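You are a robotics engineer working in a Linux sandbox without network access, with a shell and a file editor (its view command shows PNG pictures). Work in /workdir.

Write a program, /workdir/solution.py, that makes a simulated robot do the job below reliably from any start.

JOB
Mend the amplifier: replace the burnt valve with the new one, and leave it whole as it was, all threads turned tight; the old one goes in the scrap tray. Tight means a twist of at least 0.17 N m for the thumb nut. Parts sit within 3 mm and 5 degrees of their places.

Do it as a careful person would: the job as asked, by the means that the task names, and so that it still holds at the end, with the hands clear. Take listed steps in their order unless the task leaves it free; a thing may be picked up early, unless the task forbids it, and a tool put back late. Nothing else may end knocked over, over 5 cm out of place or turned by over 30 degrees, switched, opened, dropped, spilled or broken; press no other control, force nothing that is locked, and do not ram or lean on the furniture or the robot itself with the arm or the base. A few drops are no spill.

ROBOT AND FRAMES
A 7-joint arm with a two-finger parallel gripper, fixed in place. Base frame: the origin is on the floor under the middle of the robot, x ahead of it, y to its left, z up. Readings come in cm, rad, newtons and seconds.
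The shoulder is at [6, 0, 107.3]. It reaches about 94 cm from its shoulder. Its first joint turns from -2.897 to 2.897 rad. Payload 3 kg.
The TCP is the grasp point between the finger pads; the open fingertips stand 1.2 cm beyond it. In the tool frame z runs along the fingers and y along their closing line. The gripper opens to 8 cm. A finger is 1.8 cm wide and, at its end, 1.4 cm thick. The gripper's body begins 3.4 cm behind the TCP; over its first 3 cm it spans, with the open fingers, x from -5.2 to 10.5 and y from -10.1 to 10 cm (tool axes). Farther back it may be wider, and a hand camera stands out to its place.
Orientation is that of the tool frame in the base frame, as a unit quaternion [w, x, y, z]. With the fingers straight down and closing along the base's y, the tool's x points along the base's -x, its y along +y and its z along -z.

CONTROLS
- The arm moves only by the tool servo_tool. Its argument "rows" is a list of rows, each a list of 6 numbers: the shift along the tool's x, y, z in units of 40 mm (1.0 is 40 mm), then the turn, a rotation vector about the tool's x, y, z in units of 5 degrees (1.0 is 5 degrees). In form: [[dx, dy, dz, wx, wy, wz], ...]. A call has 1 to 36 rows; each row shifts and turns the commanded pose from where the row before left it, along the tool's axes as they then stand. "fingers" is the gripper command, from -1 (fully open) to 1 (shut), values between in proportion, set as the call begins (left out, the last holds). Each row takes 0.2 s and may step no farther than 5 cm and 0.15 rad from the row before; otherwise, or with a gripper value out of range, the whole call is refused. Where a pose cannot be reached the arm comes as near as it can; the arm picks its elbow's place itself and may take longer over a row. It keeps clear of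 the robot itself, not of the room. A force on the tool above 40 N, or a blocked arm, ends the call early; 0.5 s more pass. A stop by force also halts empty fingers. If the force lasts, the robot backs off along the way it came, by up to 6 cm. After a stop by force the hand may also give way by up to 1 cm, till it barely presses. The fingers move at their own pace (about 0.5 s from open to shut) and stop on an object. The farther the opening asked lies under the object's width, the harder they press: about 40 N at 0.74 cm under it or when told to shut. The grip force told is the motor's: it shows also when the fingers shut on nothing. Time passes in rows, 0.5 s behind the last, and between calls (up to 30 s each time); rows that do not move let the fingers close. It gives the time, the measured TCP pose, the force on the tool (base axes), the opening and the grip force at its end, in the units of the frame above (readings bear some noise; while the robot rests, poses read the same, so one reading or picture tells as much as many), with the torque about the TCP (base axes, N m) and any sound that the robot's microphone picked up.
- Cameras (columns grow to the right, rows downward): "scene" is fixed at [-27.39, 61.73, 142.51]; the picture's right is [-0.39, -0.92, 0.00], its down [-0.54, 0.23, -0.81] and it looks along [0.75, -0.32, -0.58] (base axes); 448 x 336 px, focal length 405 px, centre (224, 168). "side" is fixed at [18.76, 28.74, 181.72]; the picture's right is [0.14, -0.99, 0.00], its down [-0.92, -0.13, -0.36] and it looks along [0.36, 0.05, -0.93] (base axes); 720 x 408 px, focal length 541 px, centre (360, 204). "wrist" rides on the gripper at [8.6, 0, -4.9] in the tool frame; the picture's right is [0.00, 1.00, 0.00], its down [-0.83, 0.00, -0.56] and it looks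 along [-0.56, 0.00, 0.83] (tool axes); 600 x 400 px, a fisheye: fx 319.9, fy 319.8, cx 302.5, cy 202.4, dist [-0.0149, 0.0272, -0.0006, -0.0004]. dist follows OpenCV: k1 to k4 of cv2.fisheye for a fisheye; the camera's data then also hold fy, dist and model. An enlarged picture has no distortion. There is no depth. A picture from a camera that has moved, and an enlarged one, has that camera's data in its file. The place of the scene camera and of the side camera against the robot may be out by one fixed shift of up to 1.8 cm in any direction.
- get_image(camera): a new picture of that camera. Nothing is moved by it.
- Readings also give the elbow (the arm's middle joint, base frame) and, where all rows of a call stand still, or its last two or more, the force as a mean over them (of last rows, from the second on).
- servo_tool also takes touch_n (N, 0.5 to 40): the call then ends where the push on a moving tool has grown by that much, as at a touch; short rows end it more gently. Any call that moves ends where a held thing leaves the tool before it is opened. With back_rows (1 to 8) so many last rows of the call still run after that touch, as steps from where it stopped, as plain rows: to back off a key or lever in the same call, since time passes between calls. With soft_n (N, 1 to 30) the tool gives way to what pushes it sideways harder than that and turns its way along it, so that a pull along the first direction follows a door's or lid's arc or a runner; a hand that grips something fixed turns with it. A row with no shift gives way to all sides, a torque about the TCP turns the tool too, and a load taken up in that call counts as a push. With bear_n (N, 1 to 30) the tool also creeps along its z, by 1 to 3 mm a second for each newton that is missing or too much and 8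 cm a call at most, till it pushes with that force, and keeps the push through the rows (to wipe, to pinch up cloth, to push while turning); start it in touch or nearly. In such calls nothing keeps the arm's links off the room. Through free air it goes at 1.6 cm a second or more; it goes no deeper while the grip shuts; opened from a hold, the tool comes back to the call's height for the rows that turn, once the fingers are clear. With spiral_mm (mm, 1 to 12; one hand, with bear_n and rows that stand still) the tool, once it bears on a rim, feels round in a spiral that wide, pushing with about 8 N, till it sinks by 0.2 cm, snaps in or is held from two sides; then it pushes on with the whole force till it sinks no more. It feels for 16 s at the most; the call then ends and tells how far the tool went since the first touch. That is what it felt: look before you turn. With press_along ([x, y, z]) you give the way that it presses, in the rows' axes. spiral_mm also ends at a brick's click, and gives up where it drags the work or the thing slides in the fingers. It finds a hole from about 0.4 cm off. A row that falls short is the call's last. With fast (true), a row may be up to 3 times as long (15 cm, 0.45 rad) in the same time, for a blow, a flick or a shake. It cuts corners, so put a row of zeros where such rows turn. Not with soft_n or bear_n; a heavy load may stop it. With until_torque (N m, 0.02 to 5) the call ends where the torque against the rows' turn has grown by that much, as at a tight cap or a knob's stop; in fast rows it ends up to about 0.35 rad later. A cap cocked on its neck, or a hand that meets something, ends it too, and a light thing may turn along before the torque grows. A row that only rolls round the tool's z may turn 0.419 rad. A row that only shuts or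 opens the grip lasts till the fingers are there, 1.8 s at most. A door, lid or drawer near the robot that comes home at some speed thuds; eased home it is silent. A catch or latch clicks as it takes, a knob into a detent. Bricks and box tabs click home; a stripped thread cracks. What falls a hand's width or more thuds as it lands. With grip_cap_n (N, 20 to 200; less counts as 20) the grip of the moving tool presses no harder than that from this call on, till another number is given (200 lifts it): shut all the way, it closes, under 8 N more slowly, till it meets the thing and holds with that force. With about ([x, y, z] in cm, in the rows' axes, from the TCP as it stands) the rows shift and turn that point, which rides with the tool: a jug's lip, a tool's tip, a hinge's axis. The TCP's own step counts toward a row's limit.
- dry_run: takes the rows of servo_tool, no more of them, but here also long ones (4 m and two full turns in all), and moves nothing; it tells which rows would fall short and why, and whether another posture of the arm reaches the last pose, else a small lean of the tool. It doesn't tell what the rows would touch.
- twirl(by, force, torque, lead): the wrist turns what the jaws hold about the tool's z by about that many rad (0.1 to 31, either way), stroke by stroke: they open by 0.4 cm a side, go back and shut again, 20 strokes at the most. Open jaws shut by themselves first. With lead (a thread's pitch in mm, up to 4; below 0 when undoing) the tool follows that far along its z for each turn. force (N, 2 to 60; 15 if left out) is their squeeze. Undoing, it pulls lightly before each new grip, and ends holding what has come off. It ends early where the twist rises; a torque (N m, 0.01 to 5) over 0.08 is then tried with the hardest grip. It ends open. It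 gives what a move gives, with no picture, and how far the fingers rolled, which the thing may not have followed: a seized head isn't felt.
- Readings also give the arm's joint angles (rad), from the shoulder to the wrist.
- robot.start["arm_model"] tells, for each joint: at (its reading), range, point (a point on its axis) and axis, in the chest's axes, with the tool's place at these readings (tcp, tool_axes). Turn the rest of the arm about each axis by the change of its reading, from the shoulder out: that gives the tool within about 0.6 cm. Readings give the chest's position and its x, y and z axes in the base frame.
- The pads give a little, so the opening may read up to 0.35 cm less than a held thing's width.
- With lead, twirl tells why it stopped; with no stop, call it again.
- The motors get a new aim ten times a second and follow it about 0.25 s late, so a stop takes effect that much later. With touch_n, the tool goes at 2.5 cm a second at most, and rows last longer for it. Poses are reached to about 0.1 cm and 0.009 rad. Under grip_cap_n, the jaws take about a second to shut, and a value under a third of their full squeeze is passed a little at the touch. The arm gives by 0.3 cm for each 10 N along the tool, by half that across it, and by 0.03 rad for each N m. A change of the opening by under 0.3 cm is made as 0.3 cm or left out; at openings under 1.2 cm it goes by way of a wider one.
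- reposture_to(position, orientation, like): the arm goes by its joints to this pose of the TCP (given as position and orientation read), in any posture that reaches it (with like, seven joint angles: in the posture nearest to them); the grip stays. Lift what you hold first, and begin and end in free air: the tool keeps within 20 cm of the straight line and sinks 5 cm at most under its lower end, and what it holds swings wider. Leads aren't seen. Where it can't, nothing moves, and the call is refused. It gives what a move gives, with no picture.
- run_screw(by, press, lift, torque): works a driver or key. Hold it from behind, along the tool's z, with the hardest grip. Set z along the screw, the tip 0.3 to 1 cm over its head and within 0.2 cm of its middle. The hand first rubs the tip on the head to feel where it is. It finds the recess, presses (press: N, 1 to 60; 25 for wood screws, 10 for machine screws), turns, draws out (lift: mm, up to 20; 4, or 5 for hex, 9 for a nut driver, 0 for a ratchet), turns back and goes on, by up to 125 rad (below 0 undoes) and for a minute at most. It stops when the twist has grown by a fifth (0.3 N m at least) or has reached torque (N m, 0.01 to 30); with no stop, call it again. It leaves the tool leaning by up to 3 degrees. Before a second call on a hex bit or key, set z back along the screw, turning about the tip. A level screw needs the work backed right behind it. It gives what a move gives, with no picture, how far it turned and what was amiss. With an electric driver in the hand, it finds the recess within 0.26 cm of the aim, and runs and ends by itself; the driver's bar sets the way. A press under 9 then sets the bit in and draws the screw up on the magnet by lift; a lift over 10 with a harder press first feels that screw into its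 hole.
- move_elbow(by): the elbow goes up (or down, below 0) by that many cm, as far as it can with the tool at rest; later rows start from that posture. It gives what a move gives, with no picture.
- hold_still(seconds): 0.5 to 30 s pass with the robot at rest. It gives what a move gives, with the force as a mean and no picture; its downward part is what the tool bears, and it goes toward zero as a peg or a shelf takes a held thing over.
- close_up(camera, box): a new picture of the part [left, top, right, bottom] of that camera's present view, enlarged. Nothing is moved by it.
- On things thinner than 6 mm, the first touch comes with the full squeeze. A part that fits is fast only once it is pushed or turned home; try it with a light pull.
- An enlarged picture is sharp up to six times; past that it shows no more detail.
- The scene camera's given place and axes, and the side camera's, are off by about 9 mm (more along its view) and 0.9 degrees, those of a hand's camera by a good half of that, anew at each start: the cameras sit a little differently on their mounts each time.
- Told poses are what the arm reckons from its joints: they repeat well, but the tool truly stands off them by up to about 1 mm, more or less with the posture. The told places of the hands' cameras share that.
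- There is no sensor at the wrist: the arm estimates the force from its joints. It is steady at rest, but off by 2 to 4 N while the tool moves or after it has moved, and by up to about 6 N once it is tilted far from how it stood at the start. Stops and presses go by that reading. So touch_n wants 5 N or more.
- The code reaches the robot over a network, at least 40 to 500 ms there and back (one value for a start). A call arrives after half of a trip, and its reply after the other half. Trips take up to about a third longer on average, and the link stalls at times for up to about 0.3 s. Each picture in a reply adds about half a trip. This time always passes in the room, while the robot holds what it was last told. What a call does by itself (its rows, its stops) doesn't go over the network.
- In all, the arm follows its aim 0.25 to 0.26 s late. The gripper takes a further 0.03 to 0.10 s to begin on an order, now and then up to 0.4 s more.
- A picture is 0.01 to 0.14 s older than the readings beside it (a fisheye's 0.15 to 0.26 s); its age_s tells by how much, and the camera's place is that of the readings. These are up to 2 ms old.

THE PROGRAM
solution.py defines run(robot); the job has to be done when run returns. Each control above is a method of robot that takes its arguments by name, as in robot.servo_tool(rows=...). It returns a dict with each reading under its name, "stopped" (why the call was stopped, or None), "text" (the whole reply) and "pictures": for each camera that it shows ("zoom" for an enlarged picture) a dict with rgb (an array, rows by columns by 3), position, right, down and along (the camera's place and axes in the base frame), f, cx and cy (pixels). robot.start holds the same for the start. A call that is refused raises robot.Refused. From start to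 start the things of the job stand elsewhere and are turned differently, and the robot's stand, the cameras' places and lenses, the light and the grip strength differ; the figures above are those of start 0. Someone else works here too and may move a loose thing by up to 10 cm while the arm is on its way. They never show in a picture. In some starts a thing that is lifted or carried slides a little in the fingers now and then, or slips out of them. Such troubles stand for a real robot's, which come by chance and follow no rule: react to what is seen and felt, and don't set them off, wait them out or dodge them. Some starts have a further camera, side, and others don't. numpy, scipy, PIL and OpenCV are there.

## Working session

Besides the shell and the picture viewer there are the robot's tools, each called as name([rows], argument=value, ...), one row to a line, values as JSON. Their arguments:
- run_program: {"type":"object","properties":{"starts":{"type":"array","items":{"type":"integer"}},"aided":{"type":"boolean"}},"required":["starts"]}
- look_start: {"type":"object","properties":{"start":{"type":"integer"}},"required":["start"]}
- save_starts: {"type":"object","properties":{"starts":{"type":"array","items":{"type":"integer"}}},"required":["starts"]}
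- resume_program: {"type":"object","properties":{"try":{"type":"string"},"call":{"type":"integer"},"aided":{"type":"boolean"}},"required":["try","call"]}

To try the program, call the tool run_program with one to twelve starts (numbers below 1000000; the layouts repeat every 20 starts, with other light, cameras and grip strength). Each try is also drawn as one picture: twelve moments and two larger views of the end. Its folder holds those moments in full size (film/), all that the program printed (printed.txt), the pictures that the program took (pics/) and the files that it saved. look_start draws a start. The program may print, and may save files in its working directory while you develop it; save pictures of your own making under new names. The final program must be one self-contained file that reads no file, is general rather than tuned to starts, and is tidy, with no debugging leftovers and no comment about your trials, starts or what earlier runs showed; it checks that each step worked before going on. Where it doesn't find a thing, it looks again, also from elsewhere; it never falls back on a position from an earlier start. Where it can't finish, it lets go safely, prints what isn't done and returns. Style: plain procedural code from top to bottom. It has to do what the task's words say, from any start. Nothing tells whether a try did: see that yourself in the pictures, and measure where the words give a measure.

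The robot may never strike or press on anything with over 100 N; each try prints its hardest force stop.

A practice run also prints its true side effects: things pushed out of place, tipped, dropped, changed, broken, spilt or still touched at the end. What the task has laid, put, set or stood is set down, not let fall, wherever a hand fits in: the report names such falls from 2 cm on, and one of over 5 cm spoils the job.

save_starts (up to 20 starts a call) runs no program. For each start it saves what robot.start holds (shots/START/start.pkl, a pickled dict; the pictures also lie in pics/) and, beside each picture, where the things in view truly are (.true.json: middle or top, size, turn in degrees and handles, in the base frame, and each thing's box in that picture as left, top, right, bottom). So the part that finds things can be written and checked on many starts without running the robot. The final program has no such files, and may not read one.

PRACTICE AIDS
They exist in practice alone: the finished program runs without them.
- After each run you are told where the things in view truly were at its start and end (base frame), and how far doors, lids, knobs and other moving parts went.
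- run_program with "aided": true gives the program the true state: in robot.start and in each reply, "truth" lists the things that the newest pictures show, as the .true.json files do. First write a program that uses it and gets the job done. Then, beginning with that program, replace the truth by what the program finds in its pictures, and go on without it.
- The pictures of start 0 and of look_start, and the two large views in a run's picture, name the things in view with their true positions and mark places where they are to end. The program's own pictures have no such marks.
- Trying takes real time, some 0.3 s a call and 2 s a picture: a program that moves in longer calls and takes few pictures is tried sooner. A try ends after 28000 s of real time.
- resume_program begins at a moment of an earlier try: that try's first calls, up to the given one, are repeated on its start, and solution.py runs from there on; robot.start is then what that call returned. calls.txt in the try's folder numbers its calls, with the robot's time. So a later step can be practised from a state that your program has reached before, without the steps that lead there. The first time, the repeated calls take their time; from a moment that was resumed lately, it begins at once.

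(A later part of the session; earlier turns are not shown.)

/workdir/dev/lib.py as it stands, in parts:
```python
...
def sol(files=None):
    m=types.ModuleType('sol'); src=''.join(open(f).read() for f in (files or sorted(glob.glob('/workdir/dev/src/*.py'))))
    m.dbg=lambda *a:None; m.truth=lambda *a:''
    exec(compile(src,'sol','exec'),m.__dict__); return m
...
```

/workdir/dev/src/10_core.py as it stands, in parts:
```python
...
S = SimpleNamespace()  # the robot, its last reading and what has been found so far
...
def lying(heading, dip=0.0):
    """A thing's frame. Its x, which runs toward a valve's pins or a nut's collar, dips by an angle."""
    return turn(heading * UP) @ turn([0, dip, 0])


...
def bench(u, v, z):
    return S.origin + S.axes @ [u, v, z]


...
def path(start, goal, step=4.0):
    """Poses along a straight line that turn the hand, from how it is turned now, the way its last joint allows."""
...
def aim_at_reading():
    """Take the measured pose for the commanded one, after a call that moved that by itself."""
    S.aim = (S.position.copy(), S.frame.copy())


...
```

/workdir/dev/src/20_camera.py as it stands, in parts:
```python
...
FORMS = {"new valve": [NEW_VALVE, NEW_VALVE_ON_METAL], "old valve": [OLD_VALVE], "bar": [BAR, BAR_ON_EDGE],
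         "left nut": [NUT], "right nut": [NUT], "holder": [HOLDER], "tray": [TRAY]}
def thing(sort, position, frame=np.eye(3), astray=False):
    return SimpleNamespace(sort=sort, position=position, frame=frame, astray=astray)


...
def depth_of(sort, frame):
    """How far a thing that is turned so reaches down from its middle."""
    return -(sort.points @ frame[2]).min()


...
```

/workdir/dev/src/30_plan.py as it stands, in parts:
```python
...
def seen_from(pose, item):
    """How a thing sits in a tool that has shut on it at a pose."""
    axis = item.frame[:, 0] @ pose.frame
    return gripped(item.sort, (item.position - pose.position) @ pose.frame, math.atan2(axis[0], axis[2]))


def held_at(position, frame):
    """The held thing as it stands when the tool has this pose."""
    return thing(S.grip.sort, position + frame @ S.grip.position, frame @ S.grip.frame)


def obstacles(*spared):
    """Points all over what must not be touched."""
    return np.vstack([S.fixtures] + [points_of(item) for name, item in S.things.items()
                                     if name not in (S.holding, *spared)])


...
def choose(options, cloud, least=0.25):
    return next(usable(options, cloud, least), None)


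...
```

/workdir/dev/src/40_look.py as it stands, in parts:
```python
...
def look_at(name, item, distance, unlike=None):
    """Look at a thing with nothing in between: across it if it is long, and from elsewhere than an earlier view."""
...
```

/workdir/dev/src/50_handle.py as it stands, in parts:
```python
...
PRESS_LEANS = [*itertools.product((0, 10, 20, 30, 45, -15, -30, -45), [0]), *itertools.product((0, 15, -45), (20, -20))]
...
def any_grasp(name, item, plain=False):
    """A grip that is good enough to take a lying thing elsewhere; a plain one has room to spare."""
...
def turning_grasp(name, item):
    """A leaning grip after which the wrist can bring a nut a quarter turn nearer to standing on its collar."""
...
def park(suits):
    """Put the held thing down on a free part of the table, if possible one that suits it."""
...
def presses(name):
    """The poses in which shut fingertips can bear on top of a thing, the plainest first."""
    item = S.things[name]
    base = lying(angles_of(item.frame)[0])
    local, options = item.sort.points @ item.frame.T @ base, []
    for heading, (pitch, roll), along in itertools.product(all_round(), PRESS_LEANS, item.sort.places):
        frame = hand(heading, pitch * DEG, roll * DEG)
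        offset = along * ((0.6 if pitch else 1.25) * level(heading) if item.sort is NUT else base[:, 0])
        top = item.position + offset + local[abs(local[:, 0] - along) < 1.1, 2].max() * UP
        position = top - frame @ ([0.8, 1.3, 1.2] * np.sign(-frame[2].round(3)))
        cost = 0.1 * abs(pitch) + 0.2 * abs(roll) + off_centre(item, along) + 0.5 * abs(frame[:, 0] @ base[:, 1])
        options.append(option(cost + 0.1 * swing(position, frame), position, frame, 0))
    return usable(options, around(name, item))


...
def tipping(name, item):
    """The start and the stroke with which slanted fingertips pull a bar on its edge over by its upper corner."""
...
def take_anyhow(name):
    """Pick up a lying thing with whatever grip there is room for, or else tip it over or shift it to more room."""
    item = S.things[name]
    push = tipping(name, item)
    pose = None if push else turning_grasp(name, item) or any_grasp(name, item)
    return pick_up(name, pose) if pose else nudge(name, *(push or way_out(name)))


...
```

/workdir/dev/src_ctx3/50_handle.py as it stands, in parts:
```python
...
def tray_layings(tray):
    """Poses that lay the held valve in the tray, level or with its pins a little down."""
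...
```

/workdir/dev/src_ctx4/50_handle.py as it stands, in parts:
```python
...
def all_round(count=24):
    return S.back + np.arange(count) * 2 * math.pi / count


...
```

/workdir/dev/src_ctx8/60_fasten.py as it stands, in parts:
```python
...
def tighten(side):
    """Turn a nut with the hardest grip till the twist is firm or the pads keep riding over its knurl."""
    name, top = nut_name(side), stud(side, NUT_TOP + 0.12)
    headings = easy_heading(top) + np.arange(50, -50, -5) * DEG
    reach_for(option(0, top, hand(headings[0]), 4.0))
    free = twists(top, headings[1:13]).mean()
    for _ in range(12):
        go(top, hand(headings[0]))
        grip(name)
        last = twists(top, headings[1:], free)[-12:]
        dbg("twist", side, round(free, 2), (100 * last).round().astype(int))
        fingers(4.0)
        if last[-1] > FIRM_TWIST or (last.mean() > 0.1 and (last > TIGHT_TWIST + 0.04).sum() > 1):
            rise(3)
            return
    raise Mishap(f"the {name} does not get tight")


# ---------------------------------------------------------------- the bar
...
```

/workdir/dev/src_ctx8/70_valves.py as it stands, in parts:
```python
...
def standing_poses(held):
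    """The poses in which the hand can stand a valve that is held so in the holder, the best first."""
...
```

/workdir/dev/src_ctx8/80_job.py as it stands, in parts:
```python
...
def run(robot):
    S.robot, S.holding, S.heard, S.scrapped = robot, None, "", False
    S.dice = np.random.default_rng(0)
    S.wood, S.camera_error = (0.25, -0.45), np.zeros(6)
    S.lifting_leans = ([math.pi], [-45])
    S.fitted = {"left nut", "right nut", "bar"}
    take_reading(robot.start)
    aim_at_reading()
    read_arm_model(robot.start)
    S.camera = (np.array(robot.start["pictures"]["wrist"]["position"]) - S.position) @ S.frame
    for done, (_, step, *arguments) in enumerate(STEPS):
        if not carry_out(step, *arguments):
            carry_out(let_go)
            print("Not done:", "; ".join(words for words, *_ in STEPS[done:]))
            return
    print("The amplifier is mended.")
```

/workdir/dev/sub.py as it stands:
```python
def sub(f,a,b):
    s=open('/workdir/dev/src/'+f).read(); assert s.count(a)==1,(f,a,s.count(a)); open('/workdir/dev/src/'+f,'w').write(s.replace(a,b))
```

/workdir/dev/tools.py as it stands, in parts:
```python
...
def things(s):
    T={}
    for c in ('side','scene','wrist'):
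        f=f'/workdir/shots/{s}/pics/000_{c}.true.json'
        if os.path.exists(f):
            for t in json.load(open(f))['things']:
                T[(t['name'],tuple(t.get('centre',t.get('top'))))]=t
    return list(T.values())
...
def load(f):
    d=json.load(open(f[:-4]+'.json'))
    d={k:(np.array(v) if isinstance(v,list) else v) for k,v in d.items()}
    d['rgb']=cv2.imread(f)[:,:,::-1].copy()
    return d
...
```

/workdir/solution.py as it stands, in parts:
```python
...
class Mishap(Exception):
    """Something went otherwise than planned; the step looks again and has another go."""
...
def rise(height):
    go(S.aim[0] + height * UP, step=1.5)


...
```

```bash
cd /workdir && python3 - <<'EOF'
import sys; sys.path.insert(0,'dev')
from sub import sub
sub('50_handle.py','''    for heading, (pitch, roll), along in itertools.product(all_round(), PRESS_LEANS, item.sort.places):
''','''    places = [along for along in item.sort.places if abs(local[:, 0] - along).min() < 0.7]
    for heading, (pitch, roll), along in itertools.product(all_round(), PRESS_LEANS, places):
''')
sub('80_job.py','''    S.lifting_leans = ([math.pi], [-45])
''','')
EOF
cat > tmp/fuzz.py <<'EOF'
import sys,os; os.environ['OMP_NUM_THREADS']='1'; os.environ['OPENBLAS_NUM_THREADS']='1'; sys.path.insert(0,'/workdir/dev')
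from lib import *
import time, traceback, warnings, multiprocessing as mp
warnings.simplefilter('error')
m=sol()
class U(pickle.Unpickler):
    def persistent_load(self,k): return getattr(m,k)
RUNS=[r for r in sorted(glob.glob('runs/042_start*')+glob.glob('runs/039_start*')) if os.path.exists(r+'/state_13.pkl')]
def trial(seed):
    rng=np.random.default_rng(seed); run=RUNS[rng.integers(len(RUNS))]; S=m.S
    name,index=[('left nut',6),('right nut',7),('left nut',13),('bar',8),('bar',12),('new valve',11),('old valve',10),('new valve',5)][seed%8]
    vars(S).update(U(open(f'{run}/state_{index:02d}.pkl','rb')).load()['S']); S.setbacks=int(rng.integers(3)); S.holding=None
    S.fitted.discard(name); form=m.FORMS[name][rng.integers(len(m.FORMS[name]))]
    floor=list(form.lies)[rng.integers(len(form.lies))]; dip=rng.choice(form.lies[floor])+rng.choice([0,0,rng.normal(0,10)])
    u,v=(rng.uniform(-45,45),rng.uniform(-20,14)) if floor<2 else (rng.uniform(-15,15),rng.uniform(-4,6))
    fr=m.lying(rng.uniform(0,6.3),dip*m.DEG); it=S.things[name]=m.thing(form,m.bench(u,v,floor+m.depth_of(form,fr)),fr)
    def pick_up(n,pose):
        S.position,S.frame=pose.position,pose.frame; m.aim_at_reading(); S.width=2*it.sort.half[1]-0.1
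        S.holding,S.grip=n,m.seen_from(S,it)
    m.pick_up=pick_up; m.nudge=lambda *a:None; m.raise_elbow=lambda:None; m.follow=lambda *a,**k:True
    def set_down(pose): S.things[S.holding]=m.held_at(pose.position,pose.frame); S.holding=None
    m.set_down=set_down
    class Stop(Exception): pass
    def look(): raise Stop
    m.look=look
    g={'bar':m.bar_grasp,'new valve':m.lifting_grasp,'old valve':lambda n,i:m.any_grasp(n,i,True)}.get(name,m.nut_grasp)
    t=time.process_time()
    try:
        try: m.look_at(name,it,18)
        except (Stop,m.Mishap): pass
        g(name,it); m.take_anyhow(name)
        if S.holding:
            if name=='old valve': m.choose(m.tray_layings(S.things['tray']),m.obstacles())
            if name=='new valve': next(m.standing_poses(S.grip),None)
            m.park(lambda item: m.tipping(name,item) or g(name,item) or m.turning_grasp(name,item))
    except m.Mishap as e: return 'mishap',time.process_time()-t
    except Exception: return '%d %s %s %s\n'%(seed,name,floor,dip)+traceback.format_exc()[-500:],0
    return 'ok',time.process_time()-t
if __name__=='__main__':
    from collections import Counter
    with mp.Pool(2) as p: R=p.map(trial,range(int(sys.argv[1]),int(sys.argv[2])),1)
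    print(Counter(r[0] if len(r[0])<9 else 'EXC' for r in R),max(r[1] for r in R))
    for r in [r for r in R if len(r[0])>9][:6]: print(r[0])
EOF
time timeout 560 python3 tmp/fuzz.py 0 120
```

```text
Counter({'ok': 94, 'mishap': 26}) 111.80559437900001Exception ignored in: <_io.FileIO name='/workdir/dev/src/10_core.py' mode='rb' closefd=True>
Traceback (most recent call last):
  File "/workdir/dev/lib.py", line 11, in <genexpr>
    m=types.ModuleType('sol'); src=''.join(open(f).read() for f in (files or sorted(glob.glob('/workdir/dev/src/*.py'))))
ResourceWarning: unclosed file <_io.TextIOWrapper name='/workdir/dev/src/10_core.py' mode='r' encoding='UTF-8'>
Exception ignored in: <_io.FileIO name='/workdir/dev/src/20_camera.py' mode='rb' closefd=True>
Traceback (most recent call last):
  File "/workdir/dev/lib.py", line 11, in <genexpr>
    m=types.ModuleType('sol'); src=''.join(open(f).read() for f in (files or sorted(glob.glob('/workdir/dev/src/*.py'))))
ResourceWarning: unclosed file <_io.TextIOWrapper name='/workdir/dev/src/20_camera.py' mode='r' encoding='UTF-8'>
Exception ignored in: <_io.FileIO name='/workdir/dev/src/30_plan.py' mode='rb' closefd=True>
Traceback (most recent call last):
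  File "/workdir/dev/lib.py", line 11, in <genexpr>
    m=types.ModuleType('sol'); src=''.join(open(f).read() for f in (files or sorted(glob.glob('/workdir/dev/src/*.py'))))
ResourceWarning: unclosed file <_io.TextIOWrapper name='/workdir/dev/src/30_plan.py' mode='r' encoding='UTF-8'>
Exception ignored in: <_io.FileIO name='/workdir/dev/src/40_look.py' mode='rb' closefd=True>
Traceback (most recent call last):
  File "/workdir/dev/lib.py", line 11, in <genexpr>
    m=types.ModuleType('sol'); src=''.join(open(f).read() for f in (files or sorted(glob.glob('/workdir/dev/src/*.py'))))
ResourceWarning: unclosed file <_io.TextIOWrapper name='/workdir/dev/src/40_look.py' mode='r' encoding='UTF-8'>
Exception ignored in: <_io.FileIO name='/workdir/dev/src/50_handle.py' mode='rb' closefd=True>
Traceback (most recent call last):
  File "/workdir/dev/lib.py", line 11, in <genexpr>
    m=types.ModuleType('sol'); src=''.join(open(f).read() for f in (files or sorted(glob.glob('/workdir/dev/src/*.py'))))
ResourceWarning: unclosed file <_io.TextIOWrapper name='/workdir/dev/src/50_handle.py' mode='r' encoding='UTF-8'>
Exception ignored in: <_io.FileIO name='/workdir/dev/src/60_fasten.py' mode='rb' closefd=True>
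Traceback (most recent call last):
  File "/workdir/dev/lib.py", line 11, in <genexpr>
    m=types.ModuleType('sol'); src=''.join(open(f).read() for f in (files or sorted(glob.glob('/workdir/dev/src/*.py'))))
ResourceWarning: unclosed file <_io.TextIOWrapper name='/workdir/dev/src/60_fasten.py' mode='r' encoding='UTF-8'>
Exception ignored in: <_io.FileIO name='/workdir/dev/src/70_valves.py' mode='rb' closefd=True>
Traceback (most recent call last):
  File "/workdir/dev/lib.py", line 11, in <genexpr>
    m=types.ModuleType('sol'); src=''.join(open(f).read() for f in (files or sorted(glob.glob('/workdir/dev/src/*.py'))))
ResourceWarning: unclosed file <_io.TextIOWrapper name='/workdir/dev/src/70_valves.py' mode='r' encoding='UTF-8'>
Exception ignored in: <_io.FileIO name='/workdir/dev/src/80_job.py' mode='rb' closefd=True>
Traceback (most recent call last):
  File "/workdir/dev/lib.py", line 11, in <genexpr>
    m=types.ModuleType('sol'); src=''.join(open(f).read() for f in (files or sorted(glob.glob('/workdir/dev/src/*.py'))))
ResourceWarning: unclosed file <_io.TextIOWrapper name='/workdir/dev/src/80_job.py' mode='r' encoding='UTF-8'>
Exception ignored in: <_io.FileIO name='runs/039_start73/state_07.pkl' mode='rb' closefd=True>
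Exception ignored in: <_io.FileIO name='runs/042_start125/state_06.pkl' mode='rb' closefd=True>
Traceback (most recent call last):
Traceback (most recent call last):
  File "/workdir/tmp/fuzz.py", line 12, in trial
  File "/workdir/tmp/fuzz.py", line 12, in trial
    vars(S).update(U(open(f'{run}/state_{index:02d}.pkl','rb')).load()['S']); S.setbacks=int(rng.integers(3)); S.holding=None
ResourceWarning: unclosed file <_io.BufferedReader name='runs/042_start125/state_06.pkl'>
ResourceWarning: unclosed file <_io.BufferedReader name='runs/039_start73/state_07.pkl'>
Exception ignored in: <_io.FileIO name='runs/042_start125/state_13.pkl' mode='rb' closefd=True>
Traceback (most recent call last):
  File "/workdir/tmp/fuzz.py", line 12, in trial
    vars(S).update(U(open(f'{run}/state_{index:02d}.pkl','rb')).load()['S']); S.setbacks=int(rng.integers(3)); S.holding=None
ResourceWarning: unclosed file <_io.BufferedReader name='runs/042_start125/state_13.pkl'>
Exception ignored in: <_io.FileIO name='runs/042_start125/state_08.pkl' mode='rb' closefd=True>
Traceback (most recent call last):
  File "/workdir/tmp/fuzz.py", line 12, in trial
    vars(S).update(U(open(f'{run}/state_{index:02d}.pkl','rb')).load()['S']); S.setbacks=int(rng.integers(3)); S.holding=None
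ResourceWarning: unclosed file <_io.BufferedReader name='runs/042_start125/state_08.pkl'>
Exception ignored in: <_io.FileIO name='runs/042_start121/state_12.pkl' mode='rb' closefd=True>
Traceback (most recent call last):
  File "/workdir/tmp/fuzz.py", line 12, in trial
    vars(S).update(U(open(f'{run}/state_{index:02d}.pkl','rb')).load()['S']); S.setbacks=int(rng.integers(3)); S.holding=None
ResourceWarning: unclosed file <_io.BufferedReader name='runs/042_start121/state_12.pkl'>
Exception ignored in: <_io.FileIO name='runs/042_start120/state_11.pkl' mode='rb' closefd=True>
Traceback (most recent call last):
  File "/workdir/tmp/fuzz.py", line 12, in trial
    vars(S).update(U(open(f'{run}/state_{index:02d}.pkl','rb')).load()['S']); S.setbacks=int(rng.integers(3)); S.holding=None
ResourceWarning: unclosed file <_io.BufferedReader name='runs/042_start120/state_11.pkl'>
Exception ignored in: <_io.FileIO name='runs/039_start73/state_10.pkl' mode='rb' closefd=True>
Traceback (most recent call last):
  File "/workdir/tmp/fuzz.py", line 12, in trial
    vars(S).update(U(open(f'{run}/state_{index:02d}.pkl','rb')).load()['S']); S.setbacks=int(rng.integers(3)); S.holding=None
ResourceWarning: unclosed file <_io.BufferedReader name='runs/039_start73/state_10.pkl'>
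Exception ignored in: <_io.FileIO name='runs/042_start133/state_05.pkl' mode='rb' closefd=True>
Traceback (most recent call last):
  File "/workdir/tmp/fuzz.py", line 12, in trial
    vars(S).update(U(open(f'{run}/state_{index:02d}.pkl','rb')).load()['S']); S.setbacks=int(rng.integers(3)); S.holding=None
ResourceWarning: unclosed file <_io.BufferedReader name='runs/042_start133/state_05.pkl'>
Exception ignored in: <_io.FileIO name='runs/042_start121/state_06.pkl' mode='rb' closefd=True>
Traceback (most recent call last):
  File "/workdir/tmp/fuzz.py", line 12, in trial
    vars(S).update(U(open(f'{run}/state_{index:02d}.pkl','rb')).load()['S']); S.setbacks=int(rng.integers(3)); S.holding=None
ResourceWarning: unclosed file <_io.BufferedReader name='runs/042_start121/state_06.pkl'>
Exception ignored in: <_io.FileIO name='runs/039_start70/state_07.pkl' mode='rb' closefd=True>
Traceback (most recent call last):
  File "/workdir/tmp/fuzz.py", line 12, in trial
    vars(S).update(U(open(f'{run}/state_{index:02d}.pkl','rb')).load()['S']); S.setbacks=int(rng.integers(3)); S.holding=None
ResourceWarning: unclosed file <_io.BufferedReader name='runs/039_start70/state_07.pkl'>
Exception ignored in: <_io.FileIO name='runs/042_start123/state_13.pkl' mode='rb' closefd=True>
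Traceback (most recent call last):
  File "/workdir/tmp/fuzz.py", line 12, in trial
    vars(S).update(U(open(f'{run}/state_{index:02d}.pkl','rb')).load()['S']); S.setbacks=int(rng.integers(3)); S.holding=None
ResourceWarning: unclosed file <_io.BufferedReader name='runs/042_start123/state_13.pkl'>
Exception ignored in: <_io.FileIO name='runs/039_start62/state_08.pkl' mode='rb' closefd=True>
Traceback (most recent call last):
  File "/workdir/tmp/fuzz.py", line 12, in trial
    vars(S).update(U(open(f'{run}/state_{index:02d}.pkl','rb')).load()['S']); S.setbacks=int(rng.integers(3)); S.holding=None
ResourceWarning: unclosed file <_io.BufferedReader name='runs/039_start62/state_08.pkl'>
Exception ignored in: <_io.FileIO name='runs/042_start109/state_12.pkl' mode='rb' closefd=True>
Traceback (most recent call last):
  File "/workdir/tmp/fuzz.py", line 12, in trial
    vars(S).update(U(open(f'{run}/state_{index:02d}.pkl','rb')).load()['S']); S.setbacks=int(rng.integers(3)); S.holding=None
ResourceWarning: unclosed file <_io.BufferedReader name='runs/042_start109/state_12.pkl'>
Exception ignored in: <_io.FileIO name='runs/042_start130/state_11.pkl' mode='rb' closefd=True>
Traceback (most recent call last):
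  File "/workdir/tmp/fuzz.py", line 12, in trial
    vars(S).update(U(open(f'{run}/state_{index:02d}.pkl','rb')).load()['S']); S.setbacks=int(rng.integers(3)); S.holding=None
ResourceWarning: unclosed file <_io.BufferedReader name='runs/042_start130/state_11.pkl'>
Exception ignored in: <_io.FileIO name='runs/039_start63/state_10.pkl' mode='rb' closefd=True>
Traceback (most recent call last):
  File "/workdir/tmp/fuzz.py", line 12, in trial
    vars(S).update(U(open(f'{run}/state_{index:02d}.pkl','rb')).load()['S']); S.setbacks=int(rng.integers(3)); S.holding=None
ResourceWarning: unclosed file <_io.BufferedReader name='runs/039_start63/state_10.pkl'>
Exception ignored in: <_io.FileIO name='runs/042_start133/state_05.pkl' mode='rb' closefd=True>
Traceback (most recent call last):
  File "/workdir/tmp/fuzz.py", line 12, in trial
    vars(S).update(U(open(f'{run}/state_{index:02d}.pkl','rb')).load()['S']); S.setbacks=int(rng.integers(3)); S.holding=None
ResourceWarning: unclosed file <_io.BufferedReader name='runs/042_start133/state_05.pkl'>
Exception ignored in: <_io.FileIO name='runs/039_start78/state_06.pkl' mode='rb' closefd=True>
Traceback (most recent call last):
  File "/workdir/tmp/fuzz.py", line 12, in trial
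    vars(S).update(U(open(f'{run}/state_{index:02d}.pkl','rb')).load()['S']); S.setbacks=int(rng.integers(3)); S.holding=None
ResourceWarning: unclosed file <_io.BufferedReader name='runs/039_start78/state_06.pkl'>
Exception ignored in: <_io.FileIO name='runs/042_start121/state_07.pkl' mode='rb' closefd=True>
Traceback (most recent call last):
  File "/workdir/tmp/fuzz.py", line 12, in trial
    vars(S).update(U(open(f'{run}/state_{index:02d}.pkl','rb')).load()['S']); S.setbacks=int(rng.integers(3)); S.holding=None
ResourceWarning: unclosed file <_io.BufferedReader name='runs/042_start121/state_07.pkl'>
Exception ignored in: <_io.FileIO name='runs/042_start130/state_13.pkl' mode='rb' closefd=True>
Traceback (most recent call last):
  File "/workdir/tmp/fuzz.py", line 12, in trial
    vars(S).update(U(open(f'{run}/state_{index:02d}.pkl','rb')).load()['S']); S.setbacks=int(rng.integers(3)); S.holding=None
ResourceWarning: unclosed file <_io.BufferedReader name='runs/042_start130/state_13.pkl'>
Exception ignored in: <_io.FileIO name='runs/042_start109/state_08.pkl' mode='rb' closefd=True>
Traceback (most recent call last):
  File "/workdir/tmp/fuzz.py", line 12, in trial
    vars(S).update(U(open(f'{run}/state_{index:02d}.pkl','rb')).load()['S']); S.setbacks=int(rng.integers(3)); S.holding=None
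ResourceWarning: unclosed file <_io.BufferedReader name='runs/042_start109/state_08.pkl'>
Exception ignored in: <_io.FileIO name='runs/042_start130/state_12.pkl' mode='rb' closefd=True>
Traceback (most recent call last):
  File "/workdir/tmp/fuzz.py", line 12, in trial
    vars(S).update(U(open(f'{run}/state_{index:02d}.pkl','rb')).load()['S']); S.setbacks=int(rng.integers(3)); S.holding=None
ResourceWarning: unclosed file <_io.BufferedReader name='runs/042_start130/state_12.pkl'>
Exception ignored in: <_io.FileIO name='runs/039_start68/state_11.pkl' mode='rb' closefd=True>
Traceback (most recent call last):
  File "/workdir/tmp/fuzz.py", line 12, in trial
    vars(S).update(U(open(f'{run}/state_{index:02d}.pkl','rb')).load()['S']); S.setbacks=int(rng.integers(3)); S.holding=None
ResourceWarning: unclosed file <_io.BufferedReader name='runs/039_start68/state_11.pkl'>
Exception ignored in: <_io.FileIO name='runs/042_start123/state_10.pkl' mode='rb' closefd=True>
Traceback (most recent call last):
  File "/workdir/tmp/fuzz.py", line 12, in trial
    vars(S).update(U(open(f'{run}/state_{index:02d}.pkl','rb')).load()['S']); S.setbacks=int(rng.integers(3)); S.holding=None
ResourceWarning: unclosed file <_io.BufferedReader name='runs/042_start123/state_10.pkl'>
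Exception ignored in: <_io.FileIO name='runs/039_start60/state_05.pkl' mode='rb' closefd=True>
Traceback (most recent call last):
  File "/workdir/tmp/fuzz.py", line 12, in trial
    vars(S).update(U(open(f'{run}/state_{index:02d}.pkl','rb')).load()['S']); S.setbacks=int(rng.integers(3)); S.holding=None
ResourceWarning: unclosed file <_io.BufferedReader name='runs/039_start60/state_05.pkl'>
Exception ignored in: <_io.FileIO name='runs/039_start70/state_06.pkl' mode='rb' closefd=True>
Traceback (most recent call last):
  File "/workdir/tmp/fuzz.py", line 12, in trial
    vars(S).update(U(open(f'{run}/state_{index:02d}.pkl','rb')).load()['S']); S.setbacks=int(rng.integers(3)); S.holding=None
ResourceWarning: unclosed file <_io.BufferedReader name='runs/039_start70/state_06.pkl'>
Exception ignored in: <_io.FileIO name='runs/039_start76/state_07.pkl' mode='rb' closefd=True>
Traceback (most recent call last):
  File "/workdir/tmp/fuzz.py", line 12, in trial
    vars(S).update(U(open(f'{run}/state_{index:02d}.pkl','rb')).load()['S']); S.setbacks=int(rng.integers(3)); S.holding=None
ResourceWarning: unclosed file <_io.BufferedReader name='runs/039_start76/state_07.pkl'>
Exception ignored in: <_io.FileIO name='runs/042_start130/state_13.pkl' mode='rb' closefd=True>
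Traceback (most recent call last):
  File "/workdir/tmp/fuzz.py", line 12, in trial
    vars(S).update(U(open(f'{run}/state_{index:02d}.pkl','rb')).load()['S']); S.setbacks=int(rng.integers(3)); S.holding=None
ResourceWarning: unclosed file <_io.BufferedReader name='runs/042_start130/state_13.pkl'>
Exception ignored in: <_io.FileIO name='runs/039_start60/state_08.pkl' mode='rb' closefd=True>
Traceback (most recent call last):
  File "/workdir/tmp/fuzz.py", line 12, in trial
    vars(S).update(U(open(f'{run}/state_{index:02d}.pkl','rb')).load()['S']); S.setbacks=int(rng.integers(3)); S.holding=None
ResourceWarning: unclosed file <_io.BufferedReader name='runs/039_start60/state_08.pkl'>
Exception ignored in: <_io.FileIO name='runs/042_start116/state_12.pkl' mode='rb' closefd=True>
Traceback (most recent call last):
  File "/workdir/tmp/fuzz.py", line 12, in trial
    vars(S).update(U(open(f'{run}/state_{index:02d}.pkl','rb')).load()['S']); S.setbacks=int(rng.integers(3)); S.holding=None
ResourceWarning: unclosed file <_io.BufferedReader name='runs/042_start116/state_12.pkl'>
Exception ignored in: <_io.FileIO name='runs/042_start133/state_11.pkl' mode='rb' closefd=True>
Traceback (most recent call last):
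  File "/workdir/tmp/fuzz.py", line 12, in trial
    vars(S).update(U(open(f'{run}/state_{index:02d}.pkl','rb')).load()['S']); S.setbacks=int(rng.integers(3)); S.holding=None
< truncated lines 190-454 >
...S).update(U(open(f'{run}/state_{index:02d}.pkl','rb')).load()['S']); S.setbacks=int(rng.integers(3)); S.holding=None
ResourceWarning: unclosed file <_io.BufferedReader name='runs/042_start121/state_13.pkl'>
Exception ignored in: <_io.FileIO name='runs/042_start121/state_08.pkl' mode='rb' closefd=True>
Traceback (most recent call last):
  File "/workdir/tmp/fuzz.py", line 12, in trial
    vars(S).update(U(open(f'{run}/state_{index:02d}.pkl','rb')).load()['S']); S.setbacks=int(rng.integers(3)); S.holding=None
ResourceWarning: unclosed file <_io.BufferedReader name='runs/042_start121/state_08.pkl'>
Exception ignored in: <_io.FileIO name='runs/042_start116/state_12.pkl' mode='rb' closefd=True>
Traceback (most recent call last):
  File "/workdir/tmp/fuzz.py", line 12, in trial
    vars(S).update(U(open(f'{run}/state_{index:02d}.pkl','rb')).load()['S']); S.setbacks=int(rng.integers(3)); S.holding=None
ResourceWarning: unclosed file <_io.BufferedReader name='runs/042_start116/state_12.pkl'>
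Exception ignored in: <_io.FileIO name='runs/042_start120/state_11.pkl' mode='rb' closefd=True>
Traceback (most recent call last):
  File "/workdir/tmp/fuzz.py", line 12, in trial
    vars(S).update(U(open(f'{run}/state_{index:02d}.pkl','rb')).load()['S']); S.setbacks=int(rng.integers(3)); S.holding=None
ResourceWarning: unclosed file <_io.BufferedReader name='runs/042_start120/state_11.pkl'>
Exception ignored in: <_io.FileIO name='runs/042_start71/state_10.pkl' mode='rb' closefd=True>
Traceback (most recent call last):
  File "/workdir/tmp/fuzz.py", line 12, in trial
    vars(S).update(U(open(f'{run}/state_{index:02d}.pkl','rb')).load()['S']); S.setbacks=int(rng.integers(3)); S.holding=None
ResourceWarning: unclosed file <_io.BufferedReader name='runs/042_start71/state_10.pkl'>
Exception ignored in: <_io.FileIO name='runs/042_start109/state_05.pkl' mode='rb' closefd=True>
Traceback (most recent call last):
  File "/workdir/tmp/fuzz.py", line 12, in trial
    vars(S).update(U(open(f'{run}/state_{index:02d}.pkl','rb')).load()['S']); S.setbacks=int(rng.integers(3)); S.holding=None
ResourceWarning: unclosed file <_io.BufferedReader name='runs/042_start109/state_05.pkl'>
Exception ignored in: <_io.FileIO name='runs/039_start76/state_06.pkl' mode='rb' closefd=True>
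Traceback (most recent call last):
  File "/workdir/tmp/fuzz.py", line 12, in trial
    vars(S).update(U(open(f'{run}/state_{index:02d}.pkl','rb')).load()['S']); S.setbacks=int(rng.integers(3)); S.holding=None
ResourceWarning: unclosed file <_io.BufferedReader name='runs/039_start76/state_06.pkl'>
Exception ignored in: <_io.FileIO name='runs/042_start130/state_07.pkl' mode='rb' closefd=True>
Traceback (most recent call last):
  File "/workdir/tmp/fuzz.py", line 12, in trial
    vars(S).update(U(open(f'{run}/state_{index:02d}.pkl','rb')).load()['S']); S.setbacks=int(rng.integers(3)); S.holding=None
ResourceWarning: unclosed file <_io.BufferedReader name='runs/042_start130/state_07.pkl'>
Exception ignored in: <_io.FileIO name='runs/042_start116/state_13.pkl' mode='rb' closefd=True>
Traceback (most recent call last):
  File "/workdir/tmp/fuzz.py", line 12, in trial
    vars(S).update(U(open(f'{run}/state_{index:02d}.pkl','rb')).load()['S']); S.setbacks=int(rng.integers(3)); S.holding=None
ResourceWarning: unclosed file <_io.BufferedReader name='runs/042_start116/state_13.pkl'>
Exception ignored in: <_io.FileIO name='runs/042_start121/state_08.pkl' mode='rb' closefd=True>
Traceback (most recent call last):
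  File "/workdir/tmp/fuzz.py", line 12, in trial
    vars(S).update(U(open(f'{run}/state_{index:02d}.pkl','rb')).load()['S']); S.setbacks=int(rng.integers(3)); S.holding=None
ResourceWarning: unclosed file <_io.BufferedReader name='runs/042_start121/state_08.pkl'>
Exception ignored in: <_io.FileIO name='runs/039_start73/state_12.pkl' mode='rb' closefd=True>
Traceback (most recent call last):
  File "/workdir/tmp/fuzz.py", line 12, in trial
    vars(S).update(U(open(f'{run}/state_{index:02d}.pkl','rb')).load()['S']); S.setbacks=int(rng.integers(3)); S.holding=None
ResourceWarning: unclosed file <_io.BufferedReader name='runs/039_start73/state_12.pkl'>
Exception ignored in: <_io.FileIO name='runs/042_start71/state_11.pkl' mode='rb' closefd=True>
Traceback (most recent call last):
  File "/workdir/tmp/fuzz.py", line 12, in trial
    vars(S).update(U(open(f'{run}/state_{index:02d}.pkl','rb')).load()['S']); S.setbacks=int(rng.integers(3)); S.holding=None
ResourceWarning: unclosed file <_io.BufferedReader name='runs/042_start71/state_11.pkl'>
Exception ignored in: <_io.FileIO name='runs/039_start60/state_10.pkl' mode='rb' closefd=True>
Traceback (most recent call last):
  File "/workdir/tmp/fuzz.py", line 12, in trial
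    vars(S).update(U(open(f'{run}/state_{index:02d}.pkl','rb')).load()['S']); S.setbacks=int(rng.integers(3)); S.holding=None
ResourceWarning: unclosed file <_io.BufferedReader name='runs/039_start60/state_10.pkl'>
Exception ignored in: <_io.FileIO name='runs/039_start73/state_05.pkl' mode='rb' closefd=True>
Traceback (most recent call last):
  File "/workdir/tmp/fuzz.py", line 12, in trial
    vars(S).update(U(open(f'{run}/state_{index:02d}.pkl','rb')).load()['S']); S.setbacks=int(rng.integers(3)); S.holding=None
ResourceWarning: unclosed file <_io.BufferedReader name='runs/039_start73/state_05.pkl'>
Exception ignored in: <_io.FileIO name='runs/042_start125/state_06.pkl' mode='rb' closefd=True>
Traceback (most recent call last):
  File "/workdir/tmp/fuzz.py", line 12, in trial
    vars(S).update(U(open(f'{run}/state_{index:02d}.pkl','rb')).load()['S']); S.setbacks=int(rng.integers(3)); S.holding=None
ResourceWarning: unclosed file <_io.BufferedReader name='runs/042_start125/state_06.pkl'>
Exception ignored in: <_io.FileIO name='runs/039_start62/state_07.pkl' mode='rb' closefd=True>
Traceback (most recent call last):
  File "/workdir/tmp/fuzz.py", line 12, in trial
    vars(S).update(U(open(f'{run}/state_{index:02d}.pkl','rb')).load()['S']); S.setbacks=int(rng.integers(3)); S.holding=None
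ResourceWarning: unclosed file <_io.BufferedReader name='runs/039_start62/state_07.pkl'>
Exception ignored in: <_io.FileIO name='runs/039_start69/state_13.pkl' mode='rb' closefd=True>
Traceback (most recent call last):
  File "/workdir/tmp/fuzz.py", line 12, in trial
    vars(S).update(U(open(f'{run}/state_{index:02d}.pkl','rb')).load()['S']); S.setbacks=int(rng.integers(3)); S.holding=None
ResourceWarning: unclosed file <_io.BufferedReader name='runs/039_start69/state_13.pkl'>
Exception ignored in: <_io.FileIO name='runs/042_start71/state_08.pkl' mode='rb' closefd=True>
Traceback (most recent call last):
  File "/workdir/tmp/fuzz.py", line 12, in trial
    vars(S).update(U(open(f'{run}/state_{index:02d}.pkl','rb')).load()['S']); S.setbacks=int(rng.integers(3)); S.holding=None
ResourceWarning: unclosed file <_io.BufferedReader name='runs/042_start71/state_08.pkl'>
Exception ignored in: <_io.FileIO name='runs/042_start123/state_12.pkl' mode='rb' closefd=True>
Traceback (most recent call last):
  File "/workdir/tmp/fuzz.py", line 12, in trial
    vars(S).update(U(open(f'{run}/state_{index:02d}.pkl','rb')).load()['S']); S.setbacks=int(rng.integers(3)); S.holding=None
ResourceWarning: unclosed file <_io.BufferedReader name='runs/042_start123/state_12.pkl'>
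Exception ignored in: <_io.FileIO name='runs/039_start68/state_11.pkl' mode='rb' closefd=True>
Traceback (most recent call last):
  File "/workdir/tmp/fuzz.py", line 12, in trial
    vars(S).update(U(open(f'{run}/state_{index:02d}.pkl','rb')).load()['S']); S.setbacks=int(rng.integers(3)); S.holding=None
ResourceWarning: unclosed file <_io.BufferedReader name='runs/039_start68/state_11.pkl'>
Exception ignored in: <_io.FileIO name='runs/039_start73/state_10.pkl' mode='rb' closefd=True>
Traceback (most recent call last):
  File "/workdir/tmp/fuzz.py", line 12, in trial
    vars(S).update(U(open(f'{run}/state_{index:02d}.pkl','rb')).load()['S']); S.setbacks=int(rng.integers(3)); S.holding=None
ResourceWarning: unclosed file <_io.BufferedReader name='runs/039_start73/state_10.pkl'>
Exception ignored in: <_io.FileIO name='runs/039_start78/state_05.pkl' mode='rb' closefd=True>
Traceback (most recent call last):
  File "/workdir/tmp/fuzz.py", line 12, in trial
    vars(S).update(U(open(f'{run}/state_{index:02d}.pkl','rb')).load()['S']); S.setbacks=int(rng.integers(3)); S.holding=None
ResourceWarning: unclosed file <_io.BufferedReader name='runs/039_start78/state_05.pkl'>
Exception ignored in: <_io.FileIO name='runs/042_start120/state_06.pkl' mode='rb' closefd=True>
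Traceback (most recent call last):
  File "/workdir/tmp/fuzz.py", line 12, in trial
    vars(S).update(U(open(f'{run}/state_{index:02d}.pkl','rb')).load()['S']); S.setbacks=int(rng.integers(3)); S.holding=None
ResourceWarning: unclosed file <_io.BufferedReader name='runs/042_start120/state_06.pkl'>
Exception ignored in: <_io.FileIO name='runs/039_start67/state_07.pkl' mode='rb' closefd=True>
Traceback (most recent call last):
  File "/workdir/tmp/fuzz.py", line 12, in trial
    vars(S).update(U(open(f'{run}/state_{index:02d}.pkl','rb')).load()['S']); S.setbacks=int(rng.integers(3)); S.holding=None
ResourceWarning: unclosed file <_io.BufferedReader name='runs/039_start67/state_07.pkl'>
Exception ignored in: <_io.FileIO name='runs/039_start78/state_13.pkl' mode='rb' closefd=True>
Traceback (most recent call last):
  File "/workdir/tmp/fuzz.py", line 12, in trial
    vars(S).update(U(open(f'{run}/state_{index:02d}.pkl','rb')).load()['S']); S.setbacks=int(rng.integers(3)); S.holding=None
ResourceWarning: unclosed file <_io.BufferedReader name='runs/039_start78/state_13.pkl'>
Exception ignored in: <_io.FileIO name='runs/039_start62/state_08.pkl' mode='rb' closefd=True>
Traceback (most recent call last):
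  File "/workdir/tmp/fuzz.py", line 12, in trial
    vars(S).update(U(open(f'{run}/state_{index:02d}.pkl','rb')).load()['S']); S.setbacks=int(rng.integers(3)); S.holding=None
ResourceWarning: unclosed file <_io.BufferedReader name='runs/039_start62/state_08.pkl'>
Exception ignored in: <_io.FileIO name='runs/039_start60/state_12.pkl' mode='rb' closefd=True>
Traceback (most recent call last):
  File "/workdir/tmp/fuzz.py", line 12, in trial
    vars(S).update(U(open(f'{run}/state_{index:02d}.pkl','rb')).load()['S']); S.setbacks=int(rng.integers(3)); S.holding=None
ResourceWarning: unclosed file <_io.BufferedReader name='runs/039_start60/state_12.pkl'>
Exception ignored in: <_io.FileIO name='runs/039_start78/state_11.pkl' mode='rb' closefd=True>
Traceback (most recent call last):
  File "/workdir/tmp/fuzz.py", line 12, in trial
    vars(S).update(U(open(f'{run}/state_{index:02d}.pkl','rb')).load()['S']); S.setbacks=int(rng.integers(3)); S.holding=None
ResourceWarning: unclosed file <_io.BufferedReader name='runs/039_start78/state_11.pkl'>
Exception ignored in: <_io.FileIO name='runs/042_start109/state_10.pkl' mode='rb' closefd=True>
Traceback (most recent call last):
  File "/workdir/tmp/fuzz.py", line 12, in trial
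    vars(S).update(U(open(f'{run}/state_{index:02d}.pkl','rb')).load()['S']); S.setbacks=int(rng.integers(3)); S.holding=None
ResourceWarning: unclosed file <_io.BufferedReader name='runs/042_start109/state_10.pkl'>
Exception ignored in: <_io.FileIO name='runs/039_start73/state_05.pkl' mode='rb' closefd=True>
Traceback (most recent call last):
  File "/workdir/tmp/fuzz.py", line 12, in trial
    vars(S).update(U(open(f'{run}/state_{index:02d}.pkl','rb')).load()['S']); S.setbacks=int(rng.integers(3)); S.holding=None
ResourceWarning: unclosed file <_io.BufferedReader name='runs/039_start73/state_05.pkl'>
Exception ignored in: <_io.FileIO name='runs/039_start64/state_06.pkl' mode='rb' closefd=True>
Traceback (most recent call last):
  File "/workdir/tmp/fuzz.py", line 12, in trial
    vars(S).update(U(open(f'{run}/state_{index:02d}.pkl','rb')).load()['S']); S.setbacks=int(rng.integers(3)); S.holding=None
ResourceWarning: unclosed file <_io.BufferedReader name='runs/039_start64/state_06.pkl'>
Exception ignored in: <_io.FileIO name='runs/039_start68/state_07.pkl' mode='rb' closefd=True>
Traceback (most recent call last):
  File "/workdir/tmp/fuzz.py", line 12, in trial
    vars(S).update(U(open(f'{run}/state_{index:02d}.pkl','rb')).load()['S']); S.setbacks=int(rng.integers(3)); S.holding=None
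ResourceWarning: unclosed file <_io.BufferedReader name='runs/039_start68/state_07.pkl'>
Exception ignored in: <_io.FileIO name='runs/039_start63/state_13.pkl' mode='rb' closefd=True>
Traceback (most recent call last):
  File "/workdir/tmp/fuzz.py", line 12, in trial
    vars(S).update(U(open(f'{run}/state_{index:02d}.pkl','rb')).load()['S']); S.setbacks=int(rng.integers(3)); S.holding=None
ResourceWarning: unclosed file <_io.BufferedReader name='runs/039_start63/state_13.pkl'>
Exception ignored in: <_io.FileIO name='runs/042_start116/state_08.pkl' mode='rb' closefd=True>
Traceback (most recent call last):
  File "/workdir/tmp/fuzz.py", line 12, in trial
    vars(S).update(U(open(f'{run}/state_{index:02d}.pkl','rb')).load()['S']); S.setbacks=int(rng.integers(3)); S.holding=None
ResourceWarning: unclosed file <_io.BufferedReader name='runs/042_start116/state_08.pkl'>
Exception ignored in: <_io.FileIO name='runs/039_start64/state_12.pkl' mode='rb' closefd=True>
Traceback (most recent call last):
  File "/workdir/tmp/fuzz.py", line 12, in trial
    vars(S).update(U(open(f'{run}/state_{index:02d}.pkl','rb')).load()['S']); S.setbacks=int(rng.integers(3)); S.holding=None
ResourceWarning: unclosed file <_io.BufferedReader name='runs/039_start64/state_12.pkl'>
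Exception ignored in: <_io.FileIO name='runs/039_start62/state_11.pkl' mode='rb' closefd=True>
Traceback (most recent call last):
  File "/workdir/tmp/fuzz.py", line 12, in trial
    vars(S).update(U(open(f'{run}/state_{index:02d}.pkl','rb')).load()['S']); S.setbacks=int(rng.integers(3)); S.holding=None
ResourceWarning: unclosed file <_io.BufferedReader name='runs/039_start62/state_11.pkl'>
Exception ignored in: <_io.FileIO name='runs/039_start70/state_10.pkl' mode='rb' closefd=True>
Traceback (most recent call last):
  File "/workdir/tmp/fuzz.py", line 12, in trial
    vars(S).update(U(open(f'{run}/state_{index:02d}.pkl','rb')).load()['S']); S.setbacks=int(rng.integers(3)); S.holding=None
ResourceWarning: unclosed file <_io.BufferedReader name='runs/039_start70/state_10.pkl'>
Exception ignored in: <_io.FileIO name='runs/039_start70/state_05.pkl' mode='rb' closefd=True>
Traceback (most recent call last):
  File "/workdir/tmp/fuzz.py", line 12, in trial
    vars(S).update(U(open(f'{run}/state_{index:02d}.pkl','rb')).load()['S']); S.setbacks=int(rng.integers(3)); S.holding=None
ResourceWarning: unclosed file <_io.BufferedReader name='runs/039_start70/state_05.pkl'>

real	5m19.914s
user	9m32.174s
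sys	0m0.493s
```

```bash
cd /workdir && sed -i "s/^warnings.simplefilter('error')/warnings.simplefilter('error',RuntimeWarning)/" tmp/fuzz.py && python3 - <<'EOF'
import sys; sys.path.insert(0,'dev')
from sub import sub
sub('60_fasten.py','''            rise(3)
            return
    raise Mishap(f"the {name} does not get tight")''','''            print(f"The {name} is tight: it took a twist of {last.max():.2f} N m.")
            rise(3)
            return
    raise Mishap(f"the {name} does not get tight")''')
EOF
dev/build.sh final; cp solution.py dev/final_v2.py; diff dev/final_v1.py dev/final_v2.py; awk 'length>120' solution.py | wc -l
```

```text
1311c1311,1312
<     for heading, (pitch, roll), along in itertools.product(all_round(), PRESS_LEANS, item.sort.places):
---
>     places = [along for along in item.sort.places if abs(local[:, 0] - along).min() < 0.7]
>     for heading, (pitch, roll), along in itertools.product(all_round(), PRESS_LEANS, places):
1555a1557
>             print(f"The {name} is tight: it took a twist of {last.max():.2f} N m.")
1868d1869
<     S.lifting_leans = ([math.pi], [-45])
0
```

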